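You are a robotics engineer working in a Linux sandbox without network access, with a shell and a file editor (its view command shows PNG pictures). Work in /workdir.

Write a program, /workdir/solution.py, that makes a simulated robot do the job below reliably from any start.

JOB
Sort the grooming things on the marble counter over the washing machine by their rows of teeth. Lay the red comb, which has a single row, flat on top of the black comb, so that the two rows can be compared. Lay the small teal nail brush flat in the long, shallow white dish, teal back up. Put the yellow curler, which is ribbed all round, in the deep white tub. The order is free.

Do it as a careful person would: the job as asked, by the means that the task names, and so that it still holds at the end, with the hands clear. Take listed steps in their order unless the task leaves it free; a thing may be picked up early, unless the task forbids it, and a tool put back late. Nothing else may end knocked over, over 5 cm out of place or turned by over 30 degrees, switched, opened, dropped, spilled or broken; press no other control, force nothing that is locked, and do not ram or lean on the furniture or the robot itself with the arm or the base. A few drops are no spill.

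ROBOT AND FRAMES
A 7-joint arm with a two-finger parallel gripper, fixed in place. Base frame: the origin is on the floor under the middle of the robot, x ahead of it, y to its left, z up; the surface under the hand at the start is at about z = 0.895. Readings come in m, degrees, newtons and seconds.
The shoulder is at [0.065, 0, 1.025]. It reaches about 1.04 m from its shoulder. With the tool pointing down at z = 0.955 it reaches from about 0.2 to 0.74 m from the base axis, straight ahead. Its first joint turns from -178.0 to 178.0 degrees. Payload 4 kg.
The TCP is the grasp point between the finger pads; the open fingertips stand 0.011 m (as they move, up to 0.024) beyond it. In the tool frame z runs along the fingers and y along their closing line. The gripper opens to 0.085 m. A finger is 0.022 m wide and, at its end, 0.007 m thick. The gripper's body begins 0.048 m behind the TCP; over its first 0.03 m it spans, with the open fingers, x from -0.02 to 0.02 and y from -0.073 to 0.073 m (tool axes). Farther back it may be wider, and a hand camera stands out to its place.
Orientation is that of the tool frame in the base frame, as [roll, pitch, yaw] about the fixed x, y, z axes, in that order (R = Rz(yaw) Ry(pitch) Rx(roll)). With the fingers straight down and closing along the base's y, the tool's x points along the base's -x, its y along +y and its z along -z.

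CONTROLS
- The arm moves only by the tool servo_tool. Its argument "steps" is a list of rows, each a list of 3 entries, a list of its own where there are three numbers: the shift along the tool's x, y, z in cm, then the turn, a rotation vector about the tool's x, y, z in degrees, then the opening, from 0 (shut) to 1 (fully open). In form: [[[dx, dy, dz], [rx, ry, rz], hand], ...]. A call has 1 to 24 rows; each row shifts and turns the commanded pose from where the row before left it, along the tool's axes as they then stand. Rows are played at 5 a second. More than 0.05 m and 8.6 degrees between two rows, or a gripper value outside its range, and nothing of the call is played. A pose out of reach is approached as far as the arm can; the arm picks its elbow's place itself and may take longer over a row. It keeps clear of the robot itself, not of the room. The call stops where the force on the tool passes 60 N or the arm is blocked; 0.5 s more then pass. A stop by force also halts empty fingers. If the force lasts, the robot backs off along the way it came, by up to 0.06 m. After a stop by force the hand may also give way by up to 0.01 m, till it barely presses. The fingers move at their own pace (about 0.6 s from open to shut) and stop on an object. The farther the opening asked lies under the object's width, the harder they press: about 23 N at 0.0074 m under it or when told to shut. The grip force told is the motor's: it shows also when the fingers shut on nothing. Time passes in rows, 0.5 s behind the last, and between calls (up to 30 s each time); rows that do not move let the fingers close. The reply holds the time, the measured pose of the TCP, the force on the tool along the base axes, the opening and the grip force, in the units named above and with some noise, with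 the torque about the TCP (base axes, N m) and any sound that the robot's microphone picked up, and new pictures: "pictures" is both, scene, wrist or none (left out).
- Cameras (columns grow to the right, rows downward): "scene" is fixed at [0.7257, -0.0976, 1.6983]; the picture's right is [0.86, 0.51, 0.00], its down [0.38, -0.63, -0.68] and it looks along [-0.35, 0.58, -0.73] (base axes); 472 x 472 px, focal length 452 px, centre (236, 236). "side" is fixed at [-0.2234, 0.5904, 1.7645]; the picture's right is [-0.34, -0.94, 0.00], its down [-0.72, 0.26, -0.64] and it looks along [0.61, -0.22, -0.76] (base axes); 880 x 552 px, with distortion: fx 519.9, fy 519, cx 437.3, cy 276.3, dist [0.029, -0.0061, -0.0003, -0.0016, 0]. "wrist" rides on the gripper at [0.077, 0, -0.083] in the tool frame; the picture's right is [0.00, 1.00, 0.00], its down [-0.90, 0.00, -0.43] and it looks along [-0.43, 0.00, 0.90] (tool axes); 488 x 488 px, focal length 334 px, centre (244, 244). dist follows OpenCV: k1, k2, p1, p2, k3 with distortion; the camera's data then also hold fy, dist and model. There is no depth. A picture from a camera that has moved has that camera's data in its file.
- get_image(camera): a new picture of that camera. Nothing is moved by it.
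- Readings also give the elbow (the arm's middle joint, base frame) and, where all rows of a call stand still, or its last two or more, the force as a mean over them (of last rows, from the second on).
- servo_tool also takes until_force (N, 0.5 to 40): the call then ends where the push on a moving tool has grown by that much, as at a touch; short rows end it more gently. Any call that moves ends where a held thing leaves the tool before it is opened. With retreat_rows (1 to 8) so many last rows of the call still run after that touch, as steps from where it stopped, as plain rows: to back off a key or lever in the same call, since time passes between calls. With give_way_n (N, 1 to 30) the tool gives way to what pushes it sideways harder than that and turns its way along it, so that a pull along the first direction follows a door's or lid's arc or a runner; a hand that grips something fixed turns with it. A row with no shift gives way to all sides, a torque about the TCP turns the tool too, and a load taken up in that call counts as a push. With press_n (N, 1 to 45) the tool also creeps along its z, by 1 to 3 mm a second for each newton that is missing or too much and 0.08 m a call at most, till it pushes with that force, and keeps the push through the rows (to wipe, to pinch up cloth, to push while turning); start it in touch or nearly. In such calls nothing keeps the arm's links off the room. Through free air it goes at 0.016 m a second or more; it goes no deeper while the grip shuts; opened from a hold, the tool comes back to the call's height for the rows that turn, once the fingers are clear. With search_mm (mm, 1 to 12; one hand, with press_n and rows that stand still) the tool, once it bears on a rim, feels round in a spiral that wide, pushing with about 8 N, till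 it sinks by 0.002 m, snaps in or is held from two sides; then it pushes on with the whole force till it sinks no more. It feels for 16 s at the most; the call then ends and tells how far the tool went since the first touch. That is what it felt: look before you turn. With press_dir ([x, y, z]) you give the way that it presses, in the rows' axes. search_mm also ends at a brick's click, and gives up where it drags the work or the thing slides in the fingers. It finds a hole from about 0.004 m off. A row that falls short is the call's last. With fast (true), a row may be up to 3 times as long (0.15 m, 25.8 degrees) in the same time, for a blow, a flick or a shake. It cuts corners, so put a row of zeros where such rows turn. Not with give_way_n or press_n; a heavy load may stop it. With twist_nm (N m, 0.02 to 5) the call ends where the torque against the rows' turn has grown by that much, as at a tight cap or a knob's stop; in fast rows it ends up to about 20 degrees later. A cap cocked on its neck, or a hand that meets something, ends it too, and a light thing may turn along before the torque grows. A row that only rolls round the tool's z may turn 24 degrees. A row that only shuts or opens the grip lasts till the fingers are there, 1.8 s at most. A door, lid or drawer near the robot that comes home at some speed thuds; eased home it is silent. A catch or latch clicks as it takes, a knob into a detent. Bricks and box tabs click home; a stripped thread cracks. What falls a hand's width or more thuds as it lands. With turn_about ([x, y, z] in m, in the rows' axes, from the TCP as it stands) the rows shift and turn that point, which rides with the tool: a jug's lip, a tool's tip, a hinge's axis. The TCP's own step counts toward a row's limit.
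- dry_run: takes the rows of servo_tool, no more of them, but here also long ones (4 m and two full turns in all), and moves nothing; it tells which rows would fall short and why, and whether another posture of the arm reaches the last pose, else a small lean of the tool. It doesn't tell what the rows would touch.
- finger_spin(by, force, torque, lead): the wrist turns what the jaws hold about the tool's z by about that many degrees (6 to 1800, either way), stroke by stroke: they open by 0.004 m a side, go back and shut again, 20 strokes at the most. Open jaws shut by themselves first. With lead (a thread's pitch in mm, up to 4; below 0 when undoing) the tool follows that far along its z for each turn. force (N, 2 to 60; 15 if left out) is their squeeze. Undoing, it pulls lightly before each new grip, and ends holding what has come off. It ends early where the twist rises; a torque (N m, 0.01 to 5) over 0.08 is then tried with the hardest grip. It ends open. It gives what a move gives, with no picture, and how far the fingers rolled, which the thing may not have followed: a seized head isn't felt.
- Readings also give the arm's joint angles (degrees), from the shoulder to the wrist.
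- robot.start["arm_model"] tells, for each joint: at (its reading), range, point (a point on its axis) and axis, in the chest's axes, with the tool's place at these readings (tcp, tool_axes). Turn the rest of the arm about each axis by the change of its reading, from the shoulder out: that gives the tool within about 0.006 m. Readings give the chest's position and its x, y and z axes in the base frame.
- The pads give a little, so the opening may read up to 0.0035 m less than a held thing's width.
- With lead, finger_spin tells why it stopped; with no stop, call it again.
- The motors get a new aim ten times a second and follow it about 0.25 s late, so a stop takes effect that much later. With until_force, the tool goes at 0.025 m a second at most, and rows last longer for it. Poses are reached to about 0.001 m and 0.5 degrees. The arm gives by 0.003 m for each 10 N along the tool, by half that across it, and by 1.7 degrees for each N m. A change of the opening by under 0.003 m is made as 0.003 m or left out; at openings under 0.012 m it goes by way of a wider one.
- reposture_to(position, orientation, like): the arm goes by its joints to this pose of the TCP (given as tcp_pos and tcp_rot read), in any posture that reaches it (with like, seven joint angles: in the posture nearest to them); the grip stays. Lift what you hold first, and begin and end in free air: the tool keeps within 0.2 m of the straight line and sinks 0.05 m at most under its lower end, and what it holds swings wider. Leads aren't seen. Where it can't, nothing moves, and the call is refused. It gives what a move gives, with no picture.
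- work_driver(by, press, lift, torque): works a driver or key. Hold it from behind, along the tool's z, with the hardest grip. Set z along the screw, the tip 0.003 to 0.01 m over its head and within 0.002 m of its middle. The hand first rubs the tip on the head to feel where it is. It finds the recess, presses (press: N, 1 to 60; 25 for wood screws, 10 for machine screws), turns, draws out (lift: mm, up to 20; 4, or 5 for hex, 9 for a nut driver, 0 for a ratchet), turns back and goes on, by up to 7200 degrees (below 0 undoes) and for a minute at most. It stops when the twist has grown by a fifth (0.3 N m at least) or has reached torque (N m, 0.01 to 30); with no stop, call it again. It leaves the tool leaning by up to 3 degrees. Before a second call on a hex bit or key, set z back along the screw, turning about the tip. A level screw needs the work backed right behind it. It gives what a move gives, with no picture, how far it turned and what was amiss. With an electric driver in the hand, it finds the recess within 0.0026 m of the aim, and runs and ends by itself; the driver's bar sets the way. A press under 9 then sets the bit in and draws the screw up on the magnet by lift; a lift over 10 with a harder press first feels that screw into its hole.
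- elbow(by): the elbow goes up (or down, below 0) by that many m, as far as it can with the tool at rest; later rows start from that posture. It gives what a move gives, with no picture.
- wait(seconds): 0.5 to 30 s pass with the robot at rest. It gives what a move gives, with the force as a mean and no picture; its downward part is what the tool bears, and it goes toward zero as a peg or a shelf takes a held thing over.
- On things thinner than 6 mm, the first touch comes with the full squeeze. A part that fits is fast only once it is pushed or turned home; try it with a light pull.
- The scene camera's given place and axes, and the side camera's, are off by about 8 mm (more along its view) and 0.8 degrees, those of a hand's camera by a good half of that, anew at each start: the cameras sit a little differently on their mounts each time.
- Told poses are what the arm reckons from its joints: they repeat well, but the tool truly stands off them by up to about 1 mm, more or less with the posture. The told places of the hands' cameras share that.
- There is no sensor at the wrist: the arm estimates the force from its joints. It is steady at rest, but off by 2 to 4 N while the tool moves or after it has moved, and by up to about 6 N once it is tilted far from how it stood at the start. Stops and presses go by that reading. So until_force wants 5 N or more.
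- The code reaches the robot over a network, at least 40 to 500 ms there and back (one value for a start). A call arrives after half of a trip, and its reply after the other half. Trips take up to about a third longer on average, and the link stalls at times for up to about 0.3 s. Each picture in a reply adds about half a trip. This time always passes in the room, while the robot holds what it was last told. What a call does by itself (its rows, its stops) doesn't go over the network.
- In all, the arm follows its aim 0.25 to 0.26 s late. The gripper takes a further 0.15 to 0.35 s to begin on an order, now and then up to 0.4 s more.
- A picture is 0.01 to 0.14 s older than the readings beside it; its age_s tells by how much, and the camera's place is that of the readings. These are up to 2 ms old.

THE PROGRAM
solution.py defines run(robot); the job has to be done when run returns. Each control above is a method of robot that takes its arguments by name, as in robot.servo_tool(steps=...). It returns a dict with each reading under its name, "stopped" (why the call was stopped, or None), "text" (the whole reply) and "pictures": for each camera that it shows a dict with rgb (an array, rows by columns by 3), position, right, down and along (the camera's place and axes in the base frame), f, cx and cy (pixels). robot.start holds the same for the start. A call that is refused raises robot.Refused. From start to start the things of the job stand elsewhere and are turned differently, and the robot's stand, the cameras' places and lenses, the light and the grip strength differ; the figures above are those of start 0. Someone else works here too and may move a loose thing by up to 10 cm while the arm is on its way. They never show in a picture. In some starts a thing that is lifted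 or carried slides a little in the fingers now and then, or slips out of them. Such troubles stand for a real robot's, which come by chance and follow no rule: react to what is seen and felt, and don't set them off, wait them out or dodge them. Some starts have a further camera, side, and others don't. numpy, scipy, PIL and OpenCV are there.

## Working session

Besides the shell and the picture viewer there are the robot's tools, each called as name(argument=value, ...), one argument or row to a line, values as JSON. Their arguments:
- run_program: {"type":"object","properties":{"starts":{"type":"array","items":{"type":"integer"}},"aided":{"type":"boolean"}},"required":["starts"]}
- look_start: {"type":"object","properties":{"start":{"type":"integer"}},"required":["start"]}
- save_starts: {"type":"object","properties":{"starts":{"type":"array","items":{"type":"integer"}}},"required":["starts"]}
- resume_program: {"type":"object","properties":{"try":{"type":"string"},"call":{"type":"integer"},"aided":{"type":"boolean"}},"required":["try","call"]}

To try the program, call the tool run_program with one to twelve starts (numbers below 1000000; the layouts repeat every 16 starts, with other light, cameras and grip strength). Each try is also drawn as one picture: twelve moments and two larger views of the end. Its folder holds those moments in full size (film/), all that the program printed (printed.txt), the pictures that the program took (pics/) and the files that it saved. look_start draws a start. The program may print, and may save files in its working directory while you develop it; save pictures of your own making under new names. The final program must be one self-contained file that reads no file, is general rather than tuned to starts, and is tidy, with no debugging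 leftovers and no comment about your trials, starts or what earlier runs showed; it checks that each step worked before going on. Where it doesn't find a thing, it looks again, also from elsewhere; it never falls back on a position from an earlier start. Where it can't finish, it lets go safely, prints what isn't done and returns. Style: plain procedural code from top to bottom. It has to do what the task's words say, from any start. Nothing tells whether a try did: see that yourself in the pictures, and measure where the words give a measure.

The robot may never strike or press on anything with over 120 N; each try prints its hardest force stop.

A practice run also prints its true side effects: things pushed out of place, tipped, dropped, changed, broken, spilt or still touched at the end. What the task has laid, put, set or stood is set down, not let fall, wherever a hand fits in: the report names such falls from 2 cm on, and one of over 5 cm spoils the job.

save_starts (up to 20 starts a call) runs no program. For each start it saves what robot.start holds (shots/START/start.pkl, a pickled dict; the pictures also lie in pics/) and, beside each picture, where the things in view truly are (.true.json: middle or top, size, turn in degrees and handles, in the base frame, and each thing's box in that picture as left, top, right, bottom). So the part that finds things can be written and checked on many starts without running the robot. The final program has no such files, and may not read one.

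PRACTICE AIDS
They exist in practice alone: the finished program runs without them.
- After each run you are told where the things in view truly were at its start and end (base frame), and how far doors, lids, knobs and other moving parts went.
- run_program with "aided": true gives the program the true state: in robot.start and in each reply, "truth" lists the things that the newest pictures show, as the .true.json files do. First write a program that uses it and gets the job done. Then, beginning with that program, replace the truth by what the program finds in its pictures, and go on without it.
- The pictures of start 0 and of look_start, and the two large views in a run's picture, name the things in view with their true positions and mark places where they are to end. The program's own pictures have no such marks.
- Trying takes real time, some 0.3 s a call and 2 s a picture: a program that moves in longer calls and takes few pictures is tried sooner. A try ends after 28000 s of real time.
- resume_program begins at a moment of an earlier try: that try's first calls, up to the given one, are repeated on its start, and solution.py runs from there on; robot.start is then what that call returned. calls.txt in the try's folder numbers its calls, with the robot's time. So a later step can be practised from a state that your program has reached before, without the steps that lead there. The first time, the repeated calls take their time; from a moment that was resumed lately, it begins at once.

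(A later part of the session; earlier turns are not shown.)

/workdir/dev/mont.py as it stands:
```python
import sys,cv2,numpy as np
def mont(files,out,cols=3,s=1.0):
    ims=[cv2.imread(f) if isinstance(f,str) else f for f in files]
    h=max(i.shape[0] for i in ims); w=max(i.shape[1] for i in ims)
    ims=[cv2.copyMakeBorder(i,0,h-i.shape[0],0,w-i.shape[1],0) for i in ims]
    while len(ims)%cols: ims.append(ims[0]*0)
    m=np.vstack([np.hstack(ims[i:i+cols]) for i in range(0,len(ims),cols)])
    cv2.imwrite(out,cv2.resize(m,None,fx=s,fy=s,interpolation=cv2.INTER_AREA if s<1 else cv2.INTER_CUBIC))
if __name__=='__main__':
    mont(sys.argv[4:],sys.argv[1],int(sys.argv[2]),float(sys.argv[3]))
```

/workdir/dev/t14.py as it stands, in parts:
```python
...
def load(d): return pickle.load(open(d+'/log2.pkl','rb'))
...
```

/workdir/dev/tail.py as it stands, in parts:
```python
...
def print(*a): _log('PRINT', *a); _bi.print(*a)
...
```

```bash
cd /workdir; sed -n 420,830p solution.py
```

```text
def refine(views, name, guess):
    """The pose near a guess that fits the views, with how well it fits."""
    roll = guess["roll"]
    start = np.append(guess["at"][:2], COUNTER + dict(STANCES[name])[roll])
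    yaw, yaw_step = (0.0, 0.0) if "curler" in name and roll == 0 else (guess["yaw"], 5.0)
    x = fit_outline(views, name, lambda x: (start + [x[0], x[1], 0.0], turned(yaw + x[2], 0.0, roll)),
                    np.array([0.004, 0.004, yaw_step]), np.zeros(3))
    thing = {"at": start + [x[0], x[1], 0.0], "yaw": yaw + x[2], "roll": roll, "views": views}
    if "comb" in name:
        abreast = placed(thing, relative(thing, start) * [1, 0, 0])
        thing["at"] = between_ends(views, name, dict(thing, at=abreast))
    match, sight = outline_match(views, name, thing["at"], turned(thing["yaw"], 0.0, roll))
    return dict(thing, match=match * likeness(views, name, thing), sight=sight)


def teeth_side(comb):
    """Over 0 where the comb's teeth lie on its +y side, from the ripple along either side."""
    ripple = []
    for side in (1, -1):
        strip = patch(np.arange(-0.075, 0.075, 0.0004), side * np.linspace(0.007, 0.012, 8), 0.002)
        grey, clear = seen(comb["views"], "grey", placed(comb, strip))
        profiles = np.log(grey.mean(axis=1) + 10)
        fine = gaussian_filter1d(profiles, 1) - gaussian_filter1d(profiles, 4)
        whole = minimum_filter1d(clear.min(axis=1), 21)
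        ripple.append((abs(fine) * whole).sum() / (whole.sum() + 50) + 1e-4)
    return np.log(ripple[0] / ripple[1])


def plausible(s, name, fit):
    """Whether a fit is good enough. Far from the thing's last place it must be better."""
    far = np.linalg.norm(fit["at"] - s["things"].get(name, fit)["at"]) > 0.13
    return (fit["match"] > (0.5 if far else 0.28) and fit["sight"] > 0.24 * np.sqrt(len(fit["views"]))
            and in_bounds(s, name, fit["at"]))


def locate(s, views, name, middle, span):
    """The pose of a thing within span of middle, or None where the views don't show it.
    A comb's yaw is the one that has its teeth on its -y side."""
    last = s["things"].get(name)
    if name == "black comb":
        views = [without(view, "red") for view in views]
    guesses = [pose for stance in STANCES[name] for pose in search(s, views, name, *stance, middle, span)]
    fits = [refine(views, name, guess) for guess in guesses + ([last] if last else [])]
    fits = [fit for fit in fits if plausible(s, name, fit)]
    if not fits:
        return None

    def merit(fit):
        trust = 1.0
        if last and last["views"] and fit["roll"] == last["roll"]:
            trust = 1.3 if np.linalg.norm(fit["at"] - last["at"]) < 0.006 else 1.15
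        return trust * fit["match"] * np.sqrt(min(fit["sight"], len(views) / 2))

    thing = max(fits, key=merit)
    if last and abs(wrap(thing["yaw"] - last["yaw"])) > 90:
        thing = reversed_pose(thing)
    if "comb" in name and teeth_side(thing) > (0.7 if last else 0.0):
        thing = reversed_pose(thing)
    return thing


# ---------------------------------------------------------------- the arm's limits and the room

def stretch(tcp, yaw, tilt):
    """How far the wrist is from the shoulder."""
    return np.linalg.norm(tcp - HAND * tool_axes(yaw, tilt)[:, 2] - SHOULDER)


def posture(tcp, yaw, tilt):
    """The joint angles for a hand pose, with the elbow straight up."""
    axes = tool_axes(yaw, tilt)
    wrist = tcp - HAND * axes[:, 2]
    cosine = (stretch(tcp, yaw, tilt) ** 2 - UPPER_ARM ** 2 - FOREARM ** 2) / (2 * UPPER_ARM * FOREARM)
    bend = np.arccos(np.clip(cosine, -1.0, 1.0))
    lift = np.arctan2(reach(wrist), wrist[2] - SHOULDER[2]) - np.arctan2(
        FOREARM * np.sin(bend), UPPER_ARM + FOREARM * np.cos(bend))
    forearm = turned(azimuth(wrist), np.degrees(lift + bend))
    a, b, c = Rotation.from_matrix(forearm.T @ axes).as_euler("ZYZ", degrees=True)
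    return np.array([azimuth(wrist), np.degrees(lift), 0.0, np.degrees(bend), -a, b, wrap(180 - c)])


def strain(tcp, yaw, tilt):
    """How awkward a hand pose is for the arm; about 1 where it nears a limit, a straight wrist or
    the door."""
    swing, lift, _, bend, _, wrist, roll = posture(tcp, yaw, tilt)
    excess = [(stretch(tcp, yaw, tilt) - STRETCH) / 0.004, (28 - swing) / 15, (8 - lift) / 20,
              (bend - 130) / 4, (wrist - 105) / 4, (35 - wrist) / 15, (abs(roll) - 150) / 15,
              (abs(roll) - 168) / 4]
    return np.maximum(excess, 0.0).sum() + 0.4 * (roll / 180) ** 2


def clearance(s, tcp, yaw, tilt):
    """The gap between the hand and the tall things at the back of the counter."""
    centres = HAND_BALLS[:, :3] @ tool_axes(yaw, tilt).T + tcp
    gaps = s["walls"].query(centres[:, :2])[0] - HAND_BALLS[:, 3]
    return gaps[centres[:, 2] < WALL_TOP].min(initial=1.0)


def effort(s, tcp, yaw, tilt):
    """The cost of a hand pose, by which the program chooses between ways to do a step."""
    return strain(tcp, yaw, tilt) + (max(0.0, 0.04 - clearance(s, tcp, yaw, tilt)) / 0.023) ** 2


def map_walls(s, free):
    s["free"] = free
    s["walls"] = cKDTree([polar(angle, free[angle] + more, 0.0)[:2]
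                          for angle in range(360) for more in np.arange(0.0, 0.4, 0.02)])


def within_reach(tcp, yaw, tilt):
    """The spot drawn in toward the robot as far as the arm's length asks."""
    while stretch(tcp, yaw, tilt) > STRETCH + 0.005 and reach(tcp) > 0.3:
        tcp = tcp - 0.003 * heading(azimuth(tcp))
    return tcp


# ---------------------------------------------------------------- moving

def hand_pose(s):
    tcp, axes = tool_pose(s["reply"])
    return (tcp, np.degrees(np.arctan2(axes[0, 1], -axes[1, 1])),
            np.degrees(np.arctan2(axes[2, 0], -axes[2, 2])))


def holds(s):
    """Whether the thing that was gripped is still between the fingers."""
    return bool(s["held"]) and abs(s["reply"]["finger_gap"] - s["held"]["grip"]["width"]) < 0.006


def rows_for_elbow(s, rows):
    """How many of the rows can be run before the elbow might swing out to the door. An elbow that
    has drifted that way is first put upright."""
    swing = np.cumsum([np.linalg.norm(shift) / 200 + np.linalg.norm(turn) / 300 for shift, turn in rows])
    tcp, axes = tool_pose(s["reply"])
    drift = (s["reply"]["elbow"] - SHOULDER) @ heading(azimuth(tcp - HAND * axes[:, 2]) - 90)
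    if drift > 0.05 and s["reply"]["elbow"][1] - min(swing[-1], 0.15) < DOOR_SIDE:
        s["reply"] = s["robot"].elbow(by=0.15)
    return max(2, np.searchsorted(swing, s["reply"]["elbow"][1] - DOOR_SIDE, side="right"))


def play(s, rows, picture=False, **guard):
    """Run servo rows with the present opening. Tells whether a guard ended them at a touch."""
    while rows:
        count = 24 if guard else rows_for_elbow(s, rows[:24])
        steps = [[list(shift), list(turn), s["gap"] / OPEN] for shift, turn in rows[:count]]
        rows = rows[count:]
        s["reply"] = s["robot"].servo_tool(steps=steps, pictures="wrist" if picture and not rows else "none",
                                           **guard)
        stopped = s["reply"]["stopped"]
        if s["held"] and not holds(s):
            raise Setback(f"the {s['held']['name']} slipped out of the fingers")
        if stopped and guard and "as much as was asked" in stopped:
            return True
        if stopped:
            raise Setback(stopped)
    return False


def move(s, way, step, picture=False, **guard):
    """Go through hand poses on straight lines, by step a row. Tells whether it ended at a touch."""
    tcp, axes = tool_pose(s["reply"])
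    rows = []
    for goal, yaw, tilt in way:
        turn = Rotation.from_matrix(axes.T @ tool_axes(yaw, tilt)).as_rotvec(degrees=True)
        count = int(np.ceil(max(np.linalg.norm(goal - tcp) / step, np.linalg.norm(turn) / 7.5, 0.1)))
        for _ in range(count):
            rows.append((axes.T @ (goal - tcp) / count * 100, turn / count))
            axes = axes @ Rotation.from_rotvec(turn / count, degrees=True).as_matrix()
        tcp = goal
    touched = play(s, rows + [STILL], picture, **guard)
    if not touched and np.linalg.norm(hand_pose(s)[0] - tcp) > 0.008:
        raise Setback("the arm fell short of its aim")
    return touched


def set_gap(s, gap, picture=False):
    s["gap"] = gap
    play(s, [STILL] * 3, picture)


def rise(s, by):
    tcp, yaw, tilt = hand_pose(s)
    way = [tcp + min(by, 0.025) * UP] + [within_reach(tcp + by * UP, yaw, tilt)] * (by > 0.025)
    move(s, [(spot, yaw, tilt) for spot in way], 0.015)


def route(s, goal, yaw, tilt, height):
    """Hand poses to goal round the robot, no lower than height. The wrist unwinds on the way, and
    the hand is drawn in from the tall things while it swings."""
    tcp, yaw_now, tilt_now = hand_pose(s)
    wrist = s["reply"]["joint angles"][6]
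    twist_now = wrist + wrap(yaw_now - azimuth(tcp) - wrist)
    twist = wrap(yaw - azimuth(goal))
    if abs(twist) > 170 and twist * twist_now < 0:
        twist -= 360 * np.sign(twist)
    start = np.array([azimuth(tcp), reach(tcp), max(tcp[2], height), twist_now, tilt_now])
    end = np.array([azimuth(goal), reach(goal), max(goal[2], height), twist, tilt])
    count = int(max(abs(end[0] - start[0]) / 6, abs(end[3] - start[3]) / 22))
    stations = [start] + list(np.linspace(start, end, count + 2 if count else 0)) + [end]
    way = []
    for k, (angle, radius, z, twist, lean) in enumerate(stations):
        while (0 < k < len(stations) - 1 and radius > 0.36
               and clearance(s, polar(angle, radius, z), angle + twist, lean) < 0.025):
            radius -= 0.01
        way.append((within_reach(polar(angle, radius, z), angle + twist, lean), angle + twist, lean))
    return way + [(goal, yaw, tilt)]


def travel(s, goal, yaw, tilt, picture=False):
    """Take the empty hand to a pose, passing over everything that stands on the counter.
    Close to the tall things it feels its way for the last stretch."""
    way = route(s, within_reach(goal, yaw, tilt), yaw, tilt, COUNTER + 0.125)
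    if clearance(s, *way[-1]) > 0.0:
        move(s, way, 0.035, picture)
        return
    move(s, way[:-2], 0.035)
    if move(s, way[-2:], 0.01, picture, until_force=12):
        raise Setback("something is in the hand's way")


def lower(s, goal, yaw, tilt, step=0.005, picture=False):
    """Go down gently. A touch far above the goal is tried once more, as the force reading wanders."""
    for _ in range(2):
        touched = move(s, [(goal, yaw, tilt)], step, picture, until_force=6)
        if not touched or hand_pose(s)[0][2] - goal[2] < 0.015:
            return touched
        rise(s, 0.004)
    raise Setback("something is in the way under the hand")


# ---------------------------------------------------------------- looking

def look(s):
    """The hand camera's view from where the hand stands."""
    if "wrist" not in (s["reply"].get("pictures") or {}):
        play(s, [STILL], picture=True)
    return make_view(s["reply"], s["mount"])


def known(s, name):
    if name not in s["things"]:
        raise Setback(f"the {name} isn't in sight")
    return s["things"][name]


def track(s, name):
    """Find a thing anew near its last place. Tells whether it was seen."""
    thing = locate(s, [look(s)], name, known(s, name)["at"], 0.18)
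    if thing:
        s["things"][name] = thing
    return thing is not None


def shift_between(name, old, new):
    """How far the farthest-moved point of a thing is from where it was."""
    return np.linalg.norm(placed(old, corners(name)) - placed(new, corners(name)), axis=1).max()


def survey(s, turn):
    """Look the counter over and find everything. Each turn looks from somewhere else."""
    home, yaw = polar(45, 0.40, 1.18), 145.0
    if turn:
        travel(s, home, yaw, 0.0)
    s["reply"] = s["robot"].reposture_to(position=home.tolist(), orientation=[180.0, 0.0, yaw],
                                         like=posture(home, yaw, 0.0).tolist())
    s["gap"] = OPEN
    pictures = []
    for angle, radius, z, twist, tilt in LOOKOUTS:
        angle += (0, -7, 4)[turn % 3]
        travel(s, polar(angle, radius, z), angle + twist + (0, 15, -15)[turn % 3], tilt, picture=True)
        pictures.append(s["reply"])
    if not s["mount"].any():
        calibration = calibrate([make_view(reply, s["mount"]) for reply in pictures])
        if calibration is None:
            raise Setback("the marble's pattern isn't clear enough to calibrate the camera")
        s["mount"] = calibration[0]
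        map_walls(s, free_reach(calibration[1]))
    s["views"] = [make_view(reply, s["mount"]) for reply in pictures]
    for name in SHAPES:
        if name == "black comb" and red_hides_black(s):
            continue
        thing = locate(s, s["views"], name, polar(50, 0.55, 0.0), 0.48)
        if thing:
            s["things"][name] = thing
        elif name in ("curler", "brush", "red comb"):
            s["things"].pop(name, None)


def framed(s, points, tcp, yaw, tilt):
    """The part of these points that the hand camera would show from a hand pose."""
    view = s["views"][0]
    origin, axes = view["hand"]
    pixels = project(view, (points - tcp) @ tool_axes(yaw, tilt) @ axes.T + origin)
    return sample(view["clear"], pixels).mean()


def inspect(s, name):
    """Look at a thing from close above it, with all of it in the picture."""
    thing = known(s, name)
    twist = wrap(hand_pose(s)[1] - azimuth(hand_pose(s)[0]))
    over = np.append(thing["at"][:2], 2 * thing["at"][2] - COUNTER + 0.11)
    outline = placed(thing, corners(name) * [1.25, 1.25, 1.0])

    def cost(pose):
        tcp, yaw, tilt = pose
        return (effort(s, *pose) + 3 * np.linalg.norm(tcp - over) + 4 * (1 - framed(s, outline, *pose))
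                + abs(wrap(yaw - azimuth(over)) - twist) / 500 + tilt / 50)

    s["gap"] = OPEN
    poses = [(over - back * heading(azimuth(over)), azimuth(over) + turn, tilt)
             for back in (0.0, 0.02, 0.04) for turn in range(-150, 151, 30) for tilt in (0, 10, 20)]
    travel(s, *min(poses, key=cost), picture=True)
    return track(s, name)


# ---------------------------------------------------------------- taking and setting down

def grip_pose(thing, grip):
    """The hand pose for a grip, which tells: the hand's turn against the thing, its tilt, where the
    fingertips go (ahead of the thing's middle, and over the counter), and the thing's width."""
    yaw = thing["yaw"] + grip["turn"]
    tips = np.append(thing["at"][:2], COUNTER + grip["height"]) + grip["ahead"] * heading(yaw)
    return tips - fingertip(grip["width"]) * tool_axes(yaw, grip["tilt"])[:, 2], yaw, grip["tilt"]


def close_in(s, name, choose_grip):
    """Bring the open fingers round a thing in stages. It is looked at in each, and followed if it
    has moved."""
    grip, stage = choose_grip(s), 0
    for _ in range(16):
        before = s["things"][name]
        tcp, yaw, tilt = grip_pose(before, grip)
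        if stage == 0:
            s["gap"] = OPEN
            travel(s, tcp + 0.1 * UP, yaw, max(tilt, 0.0), picture=True)
            s["gap"] = grip["gap"]
        elif stage == 1:
            lower(s, within_reach(tcp + 0.05 * UP, yaw, tilt), yaw, max(tilt, 0.0), picture=True)
        else:
            move(s, [(within_reach(tcp + 0.05 * UP, yaw, tilt), yaw, tilt)], 0.01)
            lower(s, tcp + grip.get("feel", 0.0) * UP, yaw, tilt, picture=tilt >= 0)
            if tilt < 0:
                return grip
        in_sight = track(s, name)
        if stage == 0 and not in_sight or s["things"][name]["roll"] != before["roll"]:
            raise Setback(f"the {name} no longer lies as it did")
        if not in_sight or shift_between(name, before, s["things"][name]) > (0.015, 0.006, 0.01)[stage]:
            if stage == 2:
                rise(s, 0.05)
            grip, stage = choose_grip(s), 0
        elif stage < 2:
            stage += 1
        else:
            s["things"][name] = before
            return grip
    raise Setback(f"the {name} doesn't stay in place")


def fit_in_hand(s, start):
    """How the held thing looks, against start: shifted along the pads (x, z), pivoted between them
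    and set off to one side."""
    held = s["held"]
    tcp, tool = tool_pose(s["reply"])

    def pose_of(change):
        along, down, pivot, aside = start + change
        return tcp + tool @ (held["offset"] + [along, aside, down]), tool @ turned(0.0, pivot) @ held["axes"]

    return fit_outline([look(s)], held["name"], pose_of, np.array([0.006, 0.003, 5.0, 0.001]),
                       np.array([0.004, 0.008, 0.008, 0.01]))


def take(s, name, choose_grip):
    """Grip a thing and note how it sits in the hand."""
    grip = close_in(s, name, choose_grip)
    thing = s["things"][name]
    tcp, yaw, tilt = grip_pose(thing, grip)
    if grip.get("feel"):
        if lower(s, tcp - 0.009 * UP, yaw, tilt, step=0.001):
            tcp[2] = hand_pose(s)[0][2] + 0.002
        move(s, [(tcp, yaw, tilt)], 0.005)
    elif hand_pose(s)[0][2] > tcp[2] + 0.002:
        rise(s, 0.002)
    set_gap(s, 0.0, picture=True)
    tcp, tool = tool_pose(s["reply"])
    s["held"] = {"name": name, "grip": grip, "from": hand_pose(s), "pivot": 0.0,
                 "offset": (thing["at"] - tcp) @ tool * [1, 0, 1],
                 "axes": tool.T @ turned(thing["yaw"], 0.0, thing["roll"])}
    if not holds(s):
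        raise Setback(f"the fingers didn't get hold of the {name}")
    s["held"]["first fit"] = fit_in_hand(s, np.zeros(4))
    return grip


def mind_slide(s):
    """Allow for how the held thing has slid and pivoted since it was gripped."""
    held = s["held"]
    change = fit_in_hand(s, held["first fit"])
    along, down, pivot, _ = change
    if all(np.hypot(*x[:2]) > 0.005 or abs(x[2]) > 7  # less is the fit's own scatter
           for x in (change, change + held["first fit"])):
        held["offset"] = held["offset"] + [along, 0.0, down]
        held["axes"] = turned(0.0, pivot) @ held["axes"]
        held["pivot"] += pivot


def pose_holding(s, middle, yaw, tilt):
    """The hand pose that has the held thing's middle at that spot."""
    return middle - tool_axes(yaw, tilt) @ s["held"]["offset"], yaw, tilt
```

```bash
cd /workdir; sed -n 830,1215p solution.py
```

```text
    return middle - tool_axes(yaw, tilt) @ s["held"]["offset"], yaw, tilt


def carry(s, middle, yaw, tilt, picture=False):
    """Take the held thing's middle to a spot, just high enough to pass over what is on the way."""
    held = s["held"]
    goal = pose_holding(s, middle, yaw, tilt)
    stops = [hand_pose(s)[0]] + [pose[0] for pose in route(s, *goal, held["from"][0][2])]
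    path = cKDTree(np.linspace(stops[:-1], stops[1:], 8).reshape(-1, 3)[:, :2])
    headroom = 0.024
    for name, thing in s["things"].items():
        outline = placed(thing, corners(name))
        if (name != held["name"] and not lies_in(s, "tub", thing["at"])
                and path.query(outline[:, :2])[0].min() < SHAPES[held["name"]][1] / 2 + 0.035):
            headroom = max(headroom, outline[:, 2].max() - COUNTER + 0.012)
    move(s, route(s, *goal, held["from"][0][2] + headroom), 0.02, picture)


def release(s):
    """Open the fingers just clear of the thing and lift them off it."""
    gap = min(s["reply"]["finger_gap"] + 0.008, OPEN)
    s["held"] = None
    set_gap(s, gap)
    rise(s, 0.08)


def set_down(s, middle, yaw, tilt):
    """Lower the held thing till it rests with its middle at that spot, and let go."""
    held = s["held"]
    level = tilt - np.clip(held["pivot"], -12, 12)
    if stretch(*pose_holding(s, middle + 0.08 * UP, yaw, level)) < STRETCH + 0.005:
        tilt = level
    tcp = pose_holding(s, middle, yaw, tilt)[0]
    if not lower(s, tcp + 0.006 * UP, yaw, tilt):
        lower(s, tcp - 0.007 * UP, yaw, tilt, step=0.001)
    release(s)
    s["things"][held["name"]].update(at=middle, yaw=yaw - held["grip"]["turn"], views=[])


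def let_go(s):
    """After a setback: put whatever is still held back where it was taken, and lift the hand."""
    try:
        if holds(s):
            tcp, yaw, tilt = s["held"]["from"]
            headroom = 0.095 if lies_in(s, "tub", hand_pose(s)[0]) else 0.045
            move(s, route(s, tcp + 0.015 * UP, yaw, tilt, tcp[2] + headroom), 0.02)
            lower(s, tcp - 0.003 * UP, yaw, tilt, step=0.002)
    except (Setback, s["robot"].Refused) as trouble:
        print("Setback:", trouble)
    try:
        release(s)
    except (Setback, s["robot"].Refused) as trouble:
        print("Setback:", trouble)


# ---------------------------------------------------------------- righting a toppled thing

def bare_share(views, points):
    """The part of these points at which some view shows marble."""
    marble, clear = seen(views, "marble", points)
    return (marble * clear).max(axis=0).mean()


def clear_spot(s, name):
    """A bare part of the counter with room for the hand to swing over it."""
    def cost(spot):
        around = spot + patch(*[np.linspace(-0.05, 0.05, 15)] * 2)
        tall = [np.linalg.norm(thing["at"] - spot) for other, thing in s["things"].items()
                if other != name and thing["at"][2] > COUNTER + 0.01]
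        swings = [effort(s, spot + 0.04 * UP, azimuth(spot) + side, tilt)
                  for side in (90, -90) for tilt in (-35, 55)]
        crowding = 60 * (1 - bare_share(s["views"], around)) + 3 * ramp(np.array(tall), 0.2, 0.14).sum()
        return crowding + max(swings)

    return min((polar(angle, radius, COUNTER) for angle in range(25, 81, 4)
                for radius in np.arange(0.36, 0.55, 0.03)), key=cost)


def toppled_grip(s, name):
    """A grip from straight above across a lying curler or a brush that isn't on its bristles."""
    turn, width = (90, 0.036) if name == "curler" else (0, 0.034)
    grips = [{"turn": turn + flip, "tilt": 0.0, "ahead": 0.0, "height": 0.007, "width": width,
              "gap": 0.055} for flip in (0, 180)]
    return min(grips, key=lambda grip: effort(s, *grip_pose(s["things"][name], grip)))


def turning_grip(s, name):
    """A grip from which raising the hand's tilt rolls the thing toward upright."""
    thing = s["things"][name]
    if name == "curler":
        grip = {"ahead": 0.0105, "height": 0.0115, "width": 0.036, "gap": 0.06}
    elif thing["roll"] == 180:
        grip = {"ahead": -0.002, "height": 0.0095, "width": 0.080, "gap": OPEN}
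    else:
        grip = {"ahead": 0.0035, "height": 0.013, "width": 0.080, "gap": OPEN}
    turns = (90, -90) if thing["roll"] in (90, 180) else (-90 * np.sign(thing["roll"]),)
    return min((dict(grip, turn=turn, tilt=-35.0) for turn in turns),
               key=lambda grip: effort(s, *grip_pose(thing, grip)))


def set_upright(s, name):
    """Move a toppled thing to a clear spot and roll it upright there by quarter turns."""
    spot = clear_spot(s, name)
    middle = spot + (s["things"][name]["at"][2] - COUNTER) * UP
    take(s, name, lambda s: toppled_grip(s, name))
    yaws = (90, -90) if name == "curler" else (0,)
    yaw = min((azimuth(spot) + turn for turn in yaws), key=lambda yaw: effort(s, middle, yaw, 0.0))
    carry(s, middle + 0.02 * UP, yaw, 0.0)
    set_down(s, middle, yaw, 0.0)
    for _ in range(3):
        if not inspect(s, name):
            break
        thing = s["things"][name]
        if thing["roll"] == 0:
            return
        take(s, name, lambda s: turning_grip(s, name))
        _, yaw, tilt = hand_pose(s)
        tilt += min(90, abs(thing["roll"]) + 2)
        middle = np.append(s["things"][name]["at"][:2], COUNTER + STANCES[name][0][1] + 0.001)
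        rise(s, 0.03)
        move(s, [pose_holding(s, middle + 0.02 * UP, yaw, tilt)], 0.01)
        set_down(s, middle, yaw, tilt)
    raise Setback(f"the {name} didn't come upright")


# ---------------------------------------------------------------- the curler

def tub_plan(s):
    """Where the curler's middle goes, in the half of the tub that the purple one leaves free, and
    the yaw and tilt with which the hand gets over the rim."""
    tub = known(s, "tub")
    yaw = tub["yaw"] + 180 * (abs(wrap(tub["yaw"] - azimuth(tub["at"]))) > 90)
    taken = s["things"].get("purple curler", tub)["at"] - tub["at"]
    middle = tub["at"] + (0.016 if taken @ heading(yaw) < -0.01 else -0.016) * heading(yaw)
    middle[2] = COUNTER + FLOOR + 0.03
    over = middle + 0.125 * UP
    tilt = next((tilt for tilt in range(14, 44) if stretch(over, yaw, tilt) < STRETCH + 0.004), 44)
    return middle, yaw, tilt


def inspect_tub(s):
    middle, yaw, tilt = tub_plan(s)
    s["gap"] = 0.06
    travel(s, middle + 0.145 * UP, yaw, tilt + 3, picture=True)
    if not track(s, "tub"):
        raise Setback("the tub isn't where it was")
    for name in ("purple curler", "curler"):
        thing = locate(s, [look(s)], name, middle, 0.09)
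        if thing:
            s["things"][name] = thing
        elif name in s["things"] and lies_in(s, "tub", s["things"][name]["at"]):
            del s["things"][name]


def curler_grip(s):
    """A grip with at least the tilt that the tub asks for, and so shallow that the finger links stay
    over the tub's rim."""
    least = tub_plan(s)[2]
    grips = []
    for tilt in range(least, 45, 6):
        free_length = 0.040 * np.cos(np.radians(tilt)) - 0.0135 * np.sin(np.radians(tilt))
        height = 2 * STANCES["tub"][0][1] - FLOOR - free_length
        grips += [{"turn": turn, "tilt": tilt, "ahead": 0.005, "height": height, "width": 0.037, "gap": 0.06}
                  for turn in range(0, 360, 10)]
    return min(grips, key=lambda grip: effort(s, *grip_pose(s["things"]["curler"], grip)) + grip["tilt"] / 15)


def curler_done(s):
    return "curler" in s["things"] and lies_in(s, "tub", s["things"]["curler"]["at"])


def curler_job(s):
    inspect_tub(s)
    if curler_done(s):
        return False
    if known(s, "curler")["roll"]:
        set_upright(s, "curler")
    tilt = take(s, "curler", curler_grip)["tilt"]
    middle, yaw, _ = tub_plan(s)
    porch = middle - 0.13 * heading(azimuth(middle))
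    carry(s, porch + 0.02 * UP, yaw, tilt, picture=True)
    mind_slide(s)
    move(s, [pose_holding(s, spot + 0.088 * UP, yaw, tilt) for spot in (porch, middle)], 0.02, picture=True)
    if not track(s, "tub"):
        raise Setback("the tub isn't where it was")
    if "purple curler" in s["things"]:
        track(s, "purple curler")
    mind_slide(s)
    middle, yaw, _ = tub_plan(s)
    move(s, [pose_holding(s, middle + 0.085 * UP, yaw, tilt)], 0.02)
    set_down(s, middle, yaw, tilt)
    inspect_tub(s)
    if not curler_done(s):
        raise Setback("the curler isn't in the tub")
    return True


# ---------------------------------------------------------------- the brush

def dish_plan(s, tilt):
    """The spot for the brush's middle and the hand's yaw there, with their cost."""
    dish = known(s, "dish")
    plans = []
    for along in np.linspace(-0.024, 0.024, 7):
        middle = np.append(placed(dish, np.array([along, 0.0, 0.0]))[:2], COUNTER + FLOOR + 0.016)
        for yaw in (dish["yaw"], dish["yaw"] + 180):
            plans.append((effort(s, middle + 0.04 * UP, yaw, tilt) + 20 * abs(along), middle, yaw))
    return min(plans, key=lambda plan: plan[0])


def brush_grip(s):
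    """A grip across the brush's back, tilted only where the arm needs that."""
    brush = s["things"]["brush"]
    grips = [{"turn": turn, "tilt": tilt, "ahead": 0.0, "height": 0.015, "width": 0.034, "gap": 0.055}
             for turn in (0, 180) for tilt in (0.0, 10.0, 20.0, 30.0)]
    return min(grips, key=lambda grip: effort(s, *grip_pose(brush, grip)) + grip["tilt"] / 10
               + dish_plan(s, grip["tilt"])[0])


def brush_done(s):
    brush, dish = s["things"].get("brush"), s["things"].get("dish")
    if not brush or not dish or brush["roll"]:
        return False
    return bool((abs(relative(dish, placed(brush, corners("brush"))))[:, :2] < DISH_FLOOR / 2).all())


def brush_job(s):
    known(s, "dish")
    if not inspect(s, "brush"):
        raise Setback("the brush isn't where it was")
    if brush_done(s):
        return False
    if s["things"]["brush"]["roll"]:
        set_upright(s, "brush")
    tilt = take(s, "brush", brush_grip)["tilt"]
    for _ in range(3):
        before = s["things"]["dish"]
        _, middle, yaw = dish_plan(s, tilt)
        carry(s, middle + 0.02 * UP, yaw, tilt, picture=True)
        if not track(s, "dish"):
            break
        dish = s["things"]["dish"]
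        if shift_between("dish", before, dish) < 0.012:
            mind_slide(s)
            middle = np.append(placed(dish, relative(before, middle))[:2], middle[2])
            set_down(s, middle, yaw + dish["yaw"] - before["yaw"], tilt)
            if inspect(s, "brush") and brush_done(s):
                return True
            raise Setback("the brush doesn't lie flat in the dish")
    raise Setback("the dish isn't where it was")


# ---------------------------------------------------------------- the combs

def red_hides_black(s):
    red, black = s["things"].get("red comb"), s["things"].get("black comb")
    return bool(red and black) and np.linalg.norm(red["at"] - black["at"]) < 0.04


def covers_black(s, points, margin):
    """Whether any of the points is over the black comb's outline, widened by margin."""
    size = np.array(SHAPES["black comb"][1:3]) / 2 + margin
    return bool((abs(relative(s["things"]["black comb"], points))[..., :2] < size).all(axis=-1).any())


def finger_spots(comb, grip):
    """Where the fingertips come down on either side of a comb."""
    along = grip["ahead"] * np.cos(np.radians(grip["turn"]))
    return placed(comb, patch(along + np.linspace(-0.014, 0.014, 10),
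                              np.outer((-1, 1), np.linspace(0.019, 0.032, 5)).ravel()))


def comb_grips(s):
    """The grips on the red comb that leave the black one alone."""
    red = s["things"]["red comb"]
    grips = [{"turn": turn, "tilt": 0.0, "ahead": ahead, "height": 0.0005, "width": 0.030, "gap": 0.044,
              "feel": 0.005} for turn in (0, 180) for ahead in np.linspace(-0.04, 0.04, 9)]
    if covers_black(s, red["at"], -0.003):
        return [dict(grip, height=SKIM, feel=0.0) for grip in grips if abs(grip["ahead"]) < 0.025]
    return [grip for grip in grips if not covers_black(s, finger_spots(red, grip), 0.0)]


def comb_grip(s):
    """The end that the camera faces and the place along the comb that suit both taking and laying."""
    def cost(grip):
        total = 15 * abs(grip["ahead"])
        for comb in (s["things"]["red comb"], s["things"]["black comb"]):
            bare = bare_share(s["views"] + comb["views"], finger_spots(comb, grip))
            total += effort(s, *grip_pose(comb, grip)) + 8 * (1 - bare)
        return total

    if not comb_grips(s):
        raise Setback("there is no room for the fingers beside the red comb")
    return min(comb_grips(s), key=cost)


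def slide_clear(s):
    """Make room between the combs: the shut fingertips skim over the black one and nudge the red one
    off it, then press on the red one and draw it away."""
    red, black = s["things"]["red comb"], s["things"]["black comb"]
    across = relative(black, red["at"])[1]
    away = heading(black["yaw"] + np.copysign(90, across))
    over = np.append(red["at"][:2], COUNTER + SKIM + fingertip(0.0))
    start, press = over - 0.027 * away, over + max(0.033 - abs(across), 0.0) * away
    yaw = min((red["yaw"], red["yaw"] + 180), key=lambda yaw: effort(s, start, yaw, 0.0))
    s["gap"] = 0.0
    travel(s, start + 0.02 * UP, yaw, 0.0)
    if lower(s, start, yaw, 0.0, step=0.002):
        rise(s, 0.003)
    move(s, [(press, yaw, 0.0)], 0.004)
    lower(s, press - 0.011 * UP, yaw, 0.0, step=0.001)
    move(s, [(hand_pose(s)[0] + 0.025 * away, yaw, 0.0)], 0.003, press_n=7)
    rise(s, 0.03)
    if not inspect(s, "red comb"):
        raise Setback("the red comb isn't where it was")


def comb_done(s):
    """The red comb covers the black one's place, teeth the same way, and no black shows round it."""
    red, black = s["things"].get("red comb"), s["things"].get("black comb")
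    if not red or not black or not red["views"]:
        return False
    along, across, _ = abs(relative(black, red["at"]))
    if along > 0.008 or across > 0.004 or abs(wrap(red["yaw"] - black["yaw"])) > 3:
        return False
    length, width = np.linspace(-0.08, 0.08, 30), np.linspace(-0.01, 0.01, 6)
    margins = [grid for side in (1, -1) for grid in (patch(length, side * np.linspace(0.021, 0.025, 3)),
                                                     patch(side * np.linspace(0.095, 0.1, 3), width))]
    return max(share(red["views"], "black", placed(red, grid), unseen=1.0) for grid in margins) < 0.5


def comb_job(s):
    known(s, "red comb")
    if not red_hides_black(s) and not inspect(s, "black comb"):
        raise Setback("the black comb isn't where it was")
    if not inspect(s, "red comb"):
        raise Setback("the red comb isn't where it was")
    if comb_done(s):
        return False
    if not comb_grips(s):
        slide_clear(s)
    grip = take(s, "red comb", comb_grip)
    black = s["things"]["black comb"]
    yaw = black["yaw"] + grip["turn"]
    beside = min((black["at"] + side * heading(yaw + 90) + 0.028 * UP for side in (0.05, -0.05)),
                 key=lambda spot: effort(s, *pose_holding(s, spot, yaw, 0.0)) + reach(spot))
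    carry(s, beside, yaw, 0.0, picture=True)
    if not track(s, "black comb") or shift_between("black comb", black, s["things"]["black comb"]) > 0.008:
        raise Setback("the black comb isn't where it was")
    s["things"]["black comb"] = black  # that look was the clearer one
    mind_slide(s)
    middle = black["at"] + 0.004 * UP
    carry(s, middle + 0.02 * UP, yaw, 0.0)
    set_down(s, middle, yaw, 0.0)
    if not inspect(s, "red comb") or not comb_done(s):
        raise Setback("the red comb doesn't lie squarely on the black one")
    return True


# ---------------------------------------------------------------- the whole job

def run(robot):
    jobs = {"the curler in the tub": (curler_job, curler_done),
            "the brush in the dish": (brush_job, brush_done),
            "the red comb on the black one": (comb_job, comb_done)}
    s = {"robot": robot, "reply": robot.start, "gap": OPEN, "held": None, "things": {},
         "mount": np.zeros(6)}
    map_walls(s, np.full(360, 0.55))
    setbacks = dict.fromkeys(jobs, 0)
    for turn in range(ROUNDS):
        aim = None
        try:
            survey(s, turn)
            handled = False
            for aim, (job, done) in jobs.items():
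                if not done(s) and setbacks[aim] < TRIES:
                    handled |= job(s)
            if not handled:
                break
        except (Setback, robot.Refused) as trouble:
            print("Setback:", trouble)
            if aim:
                setbacks[aim] += 1
            let_go(s)
    missing = [aim for aim, (_, done) in jobs.items() if not done(s)]
    print("Not done: " + ", ".join(missing) if missing else "All three things are in their places.")
```

```bash
cd /workdir; P=runs/022_start104/pics; python dev/mont.py /tmp/m.png 4 0.7 $P/071_wrist.png $P/073_wrist.png $P/077_wrist.png $P/082_wrist.png $P/083_wrist.png $P/086_wrist.png $P/090_wrist.png $P/097_wrist.png $P/104_wrist.png $P/108_wrist.png $P/109_wrist.png $P/110_wrist.png; python dev/mont.py /tmp/m2.png 4 0.7 $P/113_wrist.png $P/116_wrist.png $P/119_wrist.png $P/123_wrist.png $P/124_wrist.png $P/127_wrist.png $P/128_wrist.png $P/135_wrist.png $P/138_wrist.png $P/139_wrist.png $P/141_wrist.png $P/144_wrist.png; ls $P | grep wrist.png | wc -l; head -c 300 $P/250_wrist.json
```

```text
84
{"position": [0.4339, 0.2559, 1.2335], "right": [-0.6579, -0.753, 0.0036], "down": [-0.6793, 0.5955, 0.429], "along": [-0.3252, 0.2799, -0.9033], "f": 334.5, "cx": 244.0, "cy": 244.0, "age_s": 0.117}
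```

View /tmp/m.png

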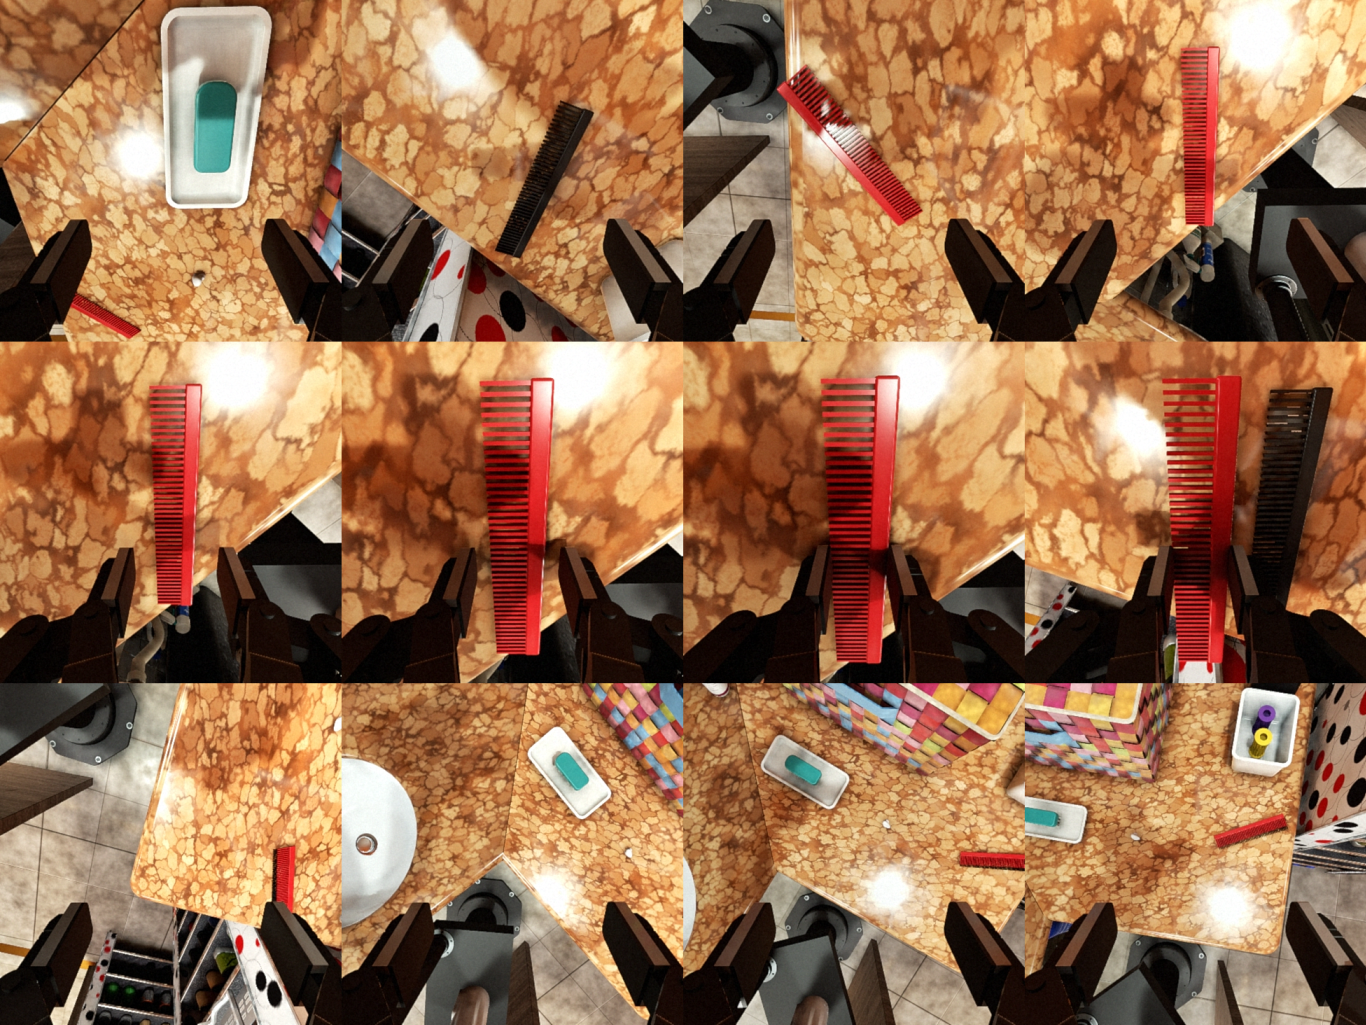

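View /tmp/m2.png

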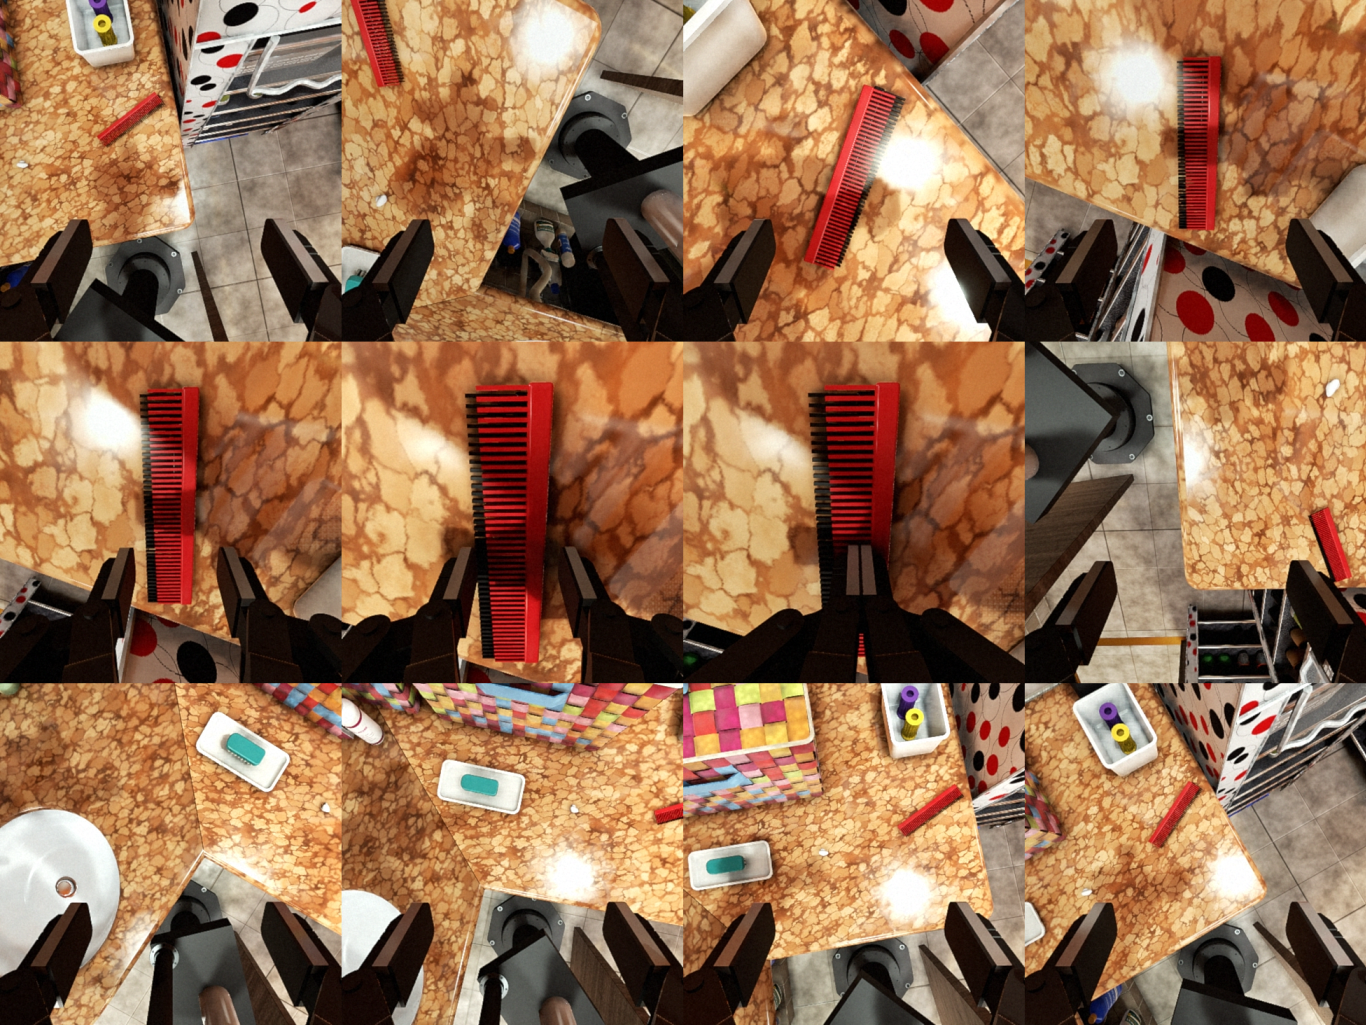

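```bash
cd /workdir; python - <<'E'
import json,glob,numpy as np
for f in sorted(glob.glob('runs/022_start104/pics/*_wrist.json')):
    d=json.load(open(f))
    if d['position'][2]<1.03: print(f[-14:-11],d['position'],d['along'], 'tip z at 30mm gap', round(d['position'][2]-0.083-0.0237,4))
E
cat dev/tail.py; cat dev/ed.py; cat dev/brief.py; ls runs | tail -40 | tr '\n' ' '
```

```text
061 [0.2198, 0.5529, 1.0156] [0.282, -0.3272, -0.9019] tip z at 30mm gap 0.9089
063 [0.2197, 0.5529, 1.0158] [0.2824, -0.3271, -0.9018] tip z at 30mm gap 0.9091
086 [0.4055, 0.3338, 1.0072] [-0.4305, 0.0117, -0.9026] tip z at 30mm gap 0.9005
090 [0.4049, 0.3347, 1.0024] [-0.4254, 0.0033, -0.905] tip z at 30mm gap 0.8957
097 [0.5251, 0.323, 1.029] [0.4056, -0.1365, -0.9038] tip z at 30mm gap 0.9223
127 [0.5406, 0.3772, 1.0071] [0.4098, -0.1299, -0.9029] tip z at 30mm gap 0.9004
128 [0.5405, 0.3771, 1.0096] [0.4118, -0.1296, -0.902] tip z at 30mm gap 0.9029
162 [0.5408, 0.3768, 1.007] [0.4103, -0.1349, -0.9019] tip z at 30mm gap 0.9003
163 [0.5408, 0.3763, 1.0094] [0.4143, -0.1285, -0.9011] tip z at 30mm gap 0.9027
195 [0.5413, 0.3777, 1.0083] [0.4084, -0.1326, -0.9031] tip z at 30mm gap 0.9016
196 [0.5407, 0.378, 1.0095] [0.4124, -0.1314, -0.9015] tip z at 30mm gap 0.9028
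224 [0.5411, 0.3783, 1.0066] [0.4085, -0.1363, -0.9025] tip z at 30mm gap 0.8999
225 [0.5411, 0.3784, 1.007] [0.4089, -0.1359, -0.9024] tip z at 30mm gap 0.9003


# ---- practice instrumentation (not part of the final program)
import pickle as _pk, time as _tm, traceback as _tb, builtins as _bi
_LOG = open('trace.txt', 'w'); _REPLIES = []
def _log(*a): _LOG.write(' '.join(map(str, a)) + '\n'); _LOG.flush()
def print(*a): _log('PRINT', *a); _bi.print(*a)
def _where():
    return '>'.join(f.name for f in _tb.extract_stack()[:-2] if f.filename == __file_name and f.name not in ('run', '_run', 'w', 'move', '<module>', 'play', '_play'))
__file_name = _log.__code__.co_filename
_play0 = play
def play(s, rows, picture=False, **guard):
    try:
        return _play0(s, rows, picture, **guard)
    finally:
        r = s['reply']; tcp, yaw, tilt = hand_pose(s)
        pic = 'wrist' in (r.get('pictures') or {})
        if pic: r['tag'] = _where(); _REPLIES.append(r)
        _log(f"t{r['t']:.0f} {_where()} n{len(rows)} {np.round(tcp, 4)} rel{wrap(yaw - azimuth(tcp)):.0f} tilt{tilt:.0f} gap{r['finger_gap']:.4f} J{np.round(r['joint angles']).astype(int)} F{r['force']}", f'PIC{len(_REPLIES) - 1}' * pic, (r['stopped'] or '')[:60])
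_locate0 = locate
def locate(s, views, name, middle, span):
    t = _tm.process_time(); th = _locate0(s, views, name, middle, span)
    _log('    ->', name, None if th is None else f"{np.round(th['at'][:2], 4)} yaw{wrap(th['yaw']):.1f} roll{th['roll']} m{th['match']:.2f} s{th['sight']:.2f}", f'{_tm.process_time() - t:.1f}s')
    return th
_fit0 = fit_in_hand
def fit_in_hand(s, start):
    x = _fit0(s, start); _log('    -> in hand', np.round(x[:3] * [1000, 1000, 1], 1)); return x
_rfe0 = rows_for_elbow
def rows_for_elbow(s, rows):
    r0 = s['reply']; n = _rfe0(s, rows); r = s['reply']
    if r is not r0: _log('    elbow', r0['elbow'], '->', r['elbow'], f"dt{r['t'] - r0['t']:.1f} dtcp{np.linalg.norm(np.subtract(r['tcp_pos'], r0['tcp_pos'])):.4f} J[{' '.join(str(round(j)) for j in r0['joint angles'])}]", r['stopped'] or '')
    return n
_run0 = run
_S = {}
_map0 = map_walls
def map_walls(s, free):
    _S['s'] = s; _map0(s, free); _log('mount', np.round(s['mount'] * 1000, 1), 'free', np.round(free[10:100:5], 2))
def run(robot):
    try:
        _run0(robot)
    finally:
        s = _S['s']
        _pk.dump((_REPLIES, s['mount'], s['free']), open('log2.pkl', 'wb'))
s=open('/workdir/dev/prog.py').read()
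def rep(a,b,n=1):
    global s
    assert s.count(a)==n,(a,s.count(a))
    s=s.replace(a,b)
def between(a,b,new):
    global s
    i=s.index(a); j=s.index(b,i)
    s=s[:i]+new+s[j:]
def save(debug=True):
    open('/workdir/dev/prog.py','w').write(s)
    open('/workdir/solution.py','w').write(s+(open('/workdir/dev/tail.py').read() if debug else ''))
    compile(s,'p','exec')
import sys,re,glob
for d in sys.argv[1:]:
    T=open(d+'/trace.txt').read().split('\n')
    print('==',d[5:],[l for l in T if l.startswith('t')][-1].split()[0])
    hand=[]; low=[]; last=''
    for l in T:
        if l.startswith('t'): last=l
        if l.startswith('PRINT') and 'All three' not in l: print('  ',last.split()[0],last.split()[1],l[6:])
        if 'in hand' in l: hand.append(last.split()[1][:2]+re.sub(' +',' ',l.split('hand')[1]))
        m=re.search(r'-> (.*?) \[.* m([\d.]+) s([\d.]+)',l)
        if m and float(m[2])<0.45: low.append(f"{last.split()[0]}:{m[1]}:{m[2]}")
    print('   hand',' '.join(hand)); 
    if low: print('   low',' '.join(low))
018_start72 018_start73 018_start74 018_start75 018_start76 018_start77 018_start78 018_start79 019_start80 019_start81 019_start82 019_start83 019_start84 019_start85 019_start86 019_start87 020_start88 020_start89 020_start90 020_start91 020_start92 020_start93 020_start94 020_start95 021_start100 021_start101 021_start102 021_start103 021_start96 021_start97 021_start98 021_start99 022_start104 022_start105 022_start106 022_start107 022_start108 022_start109 022_start110 022_start111 
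```

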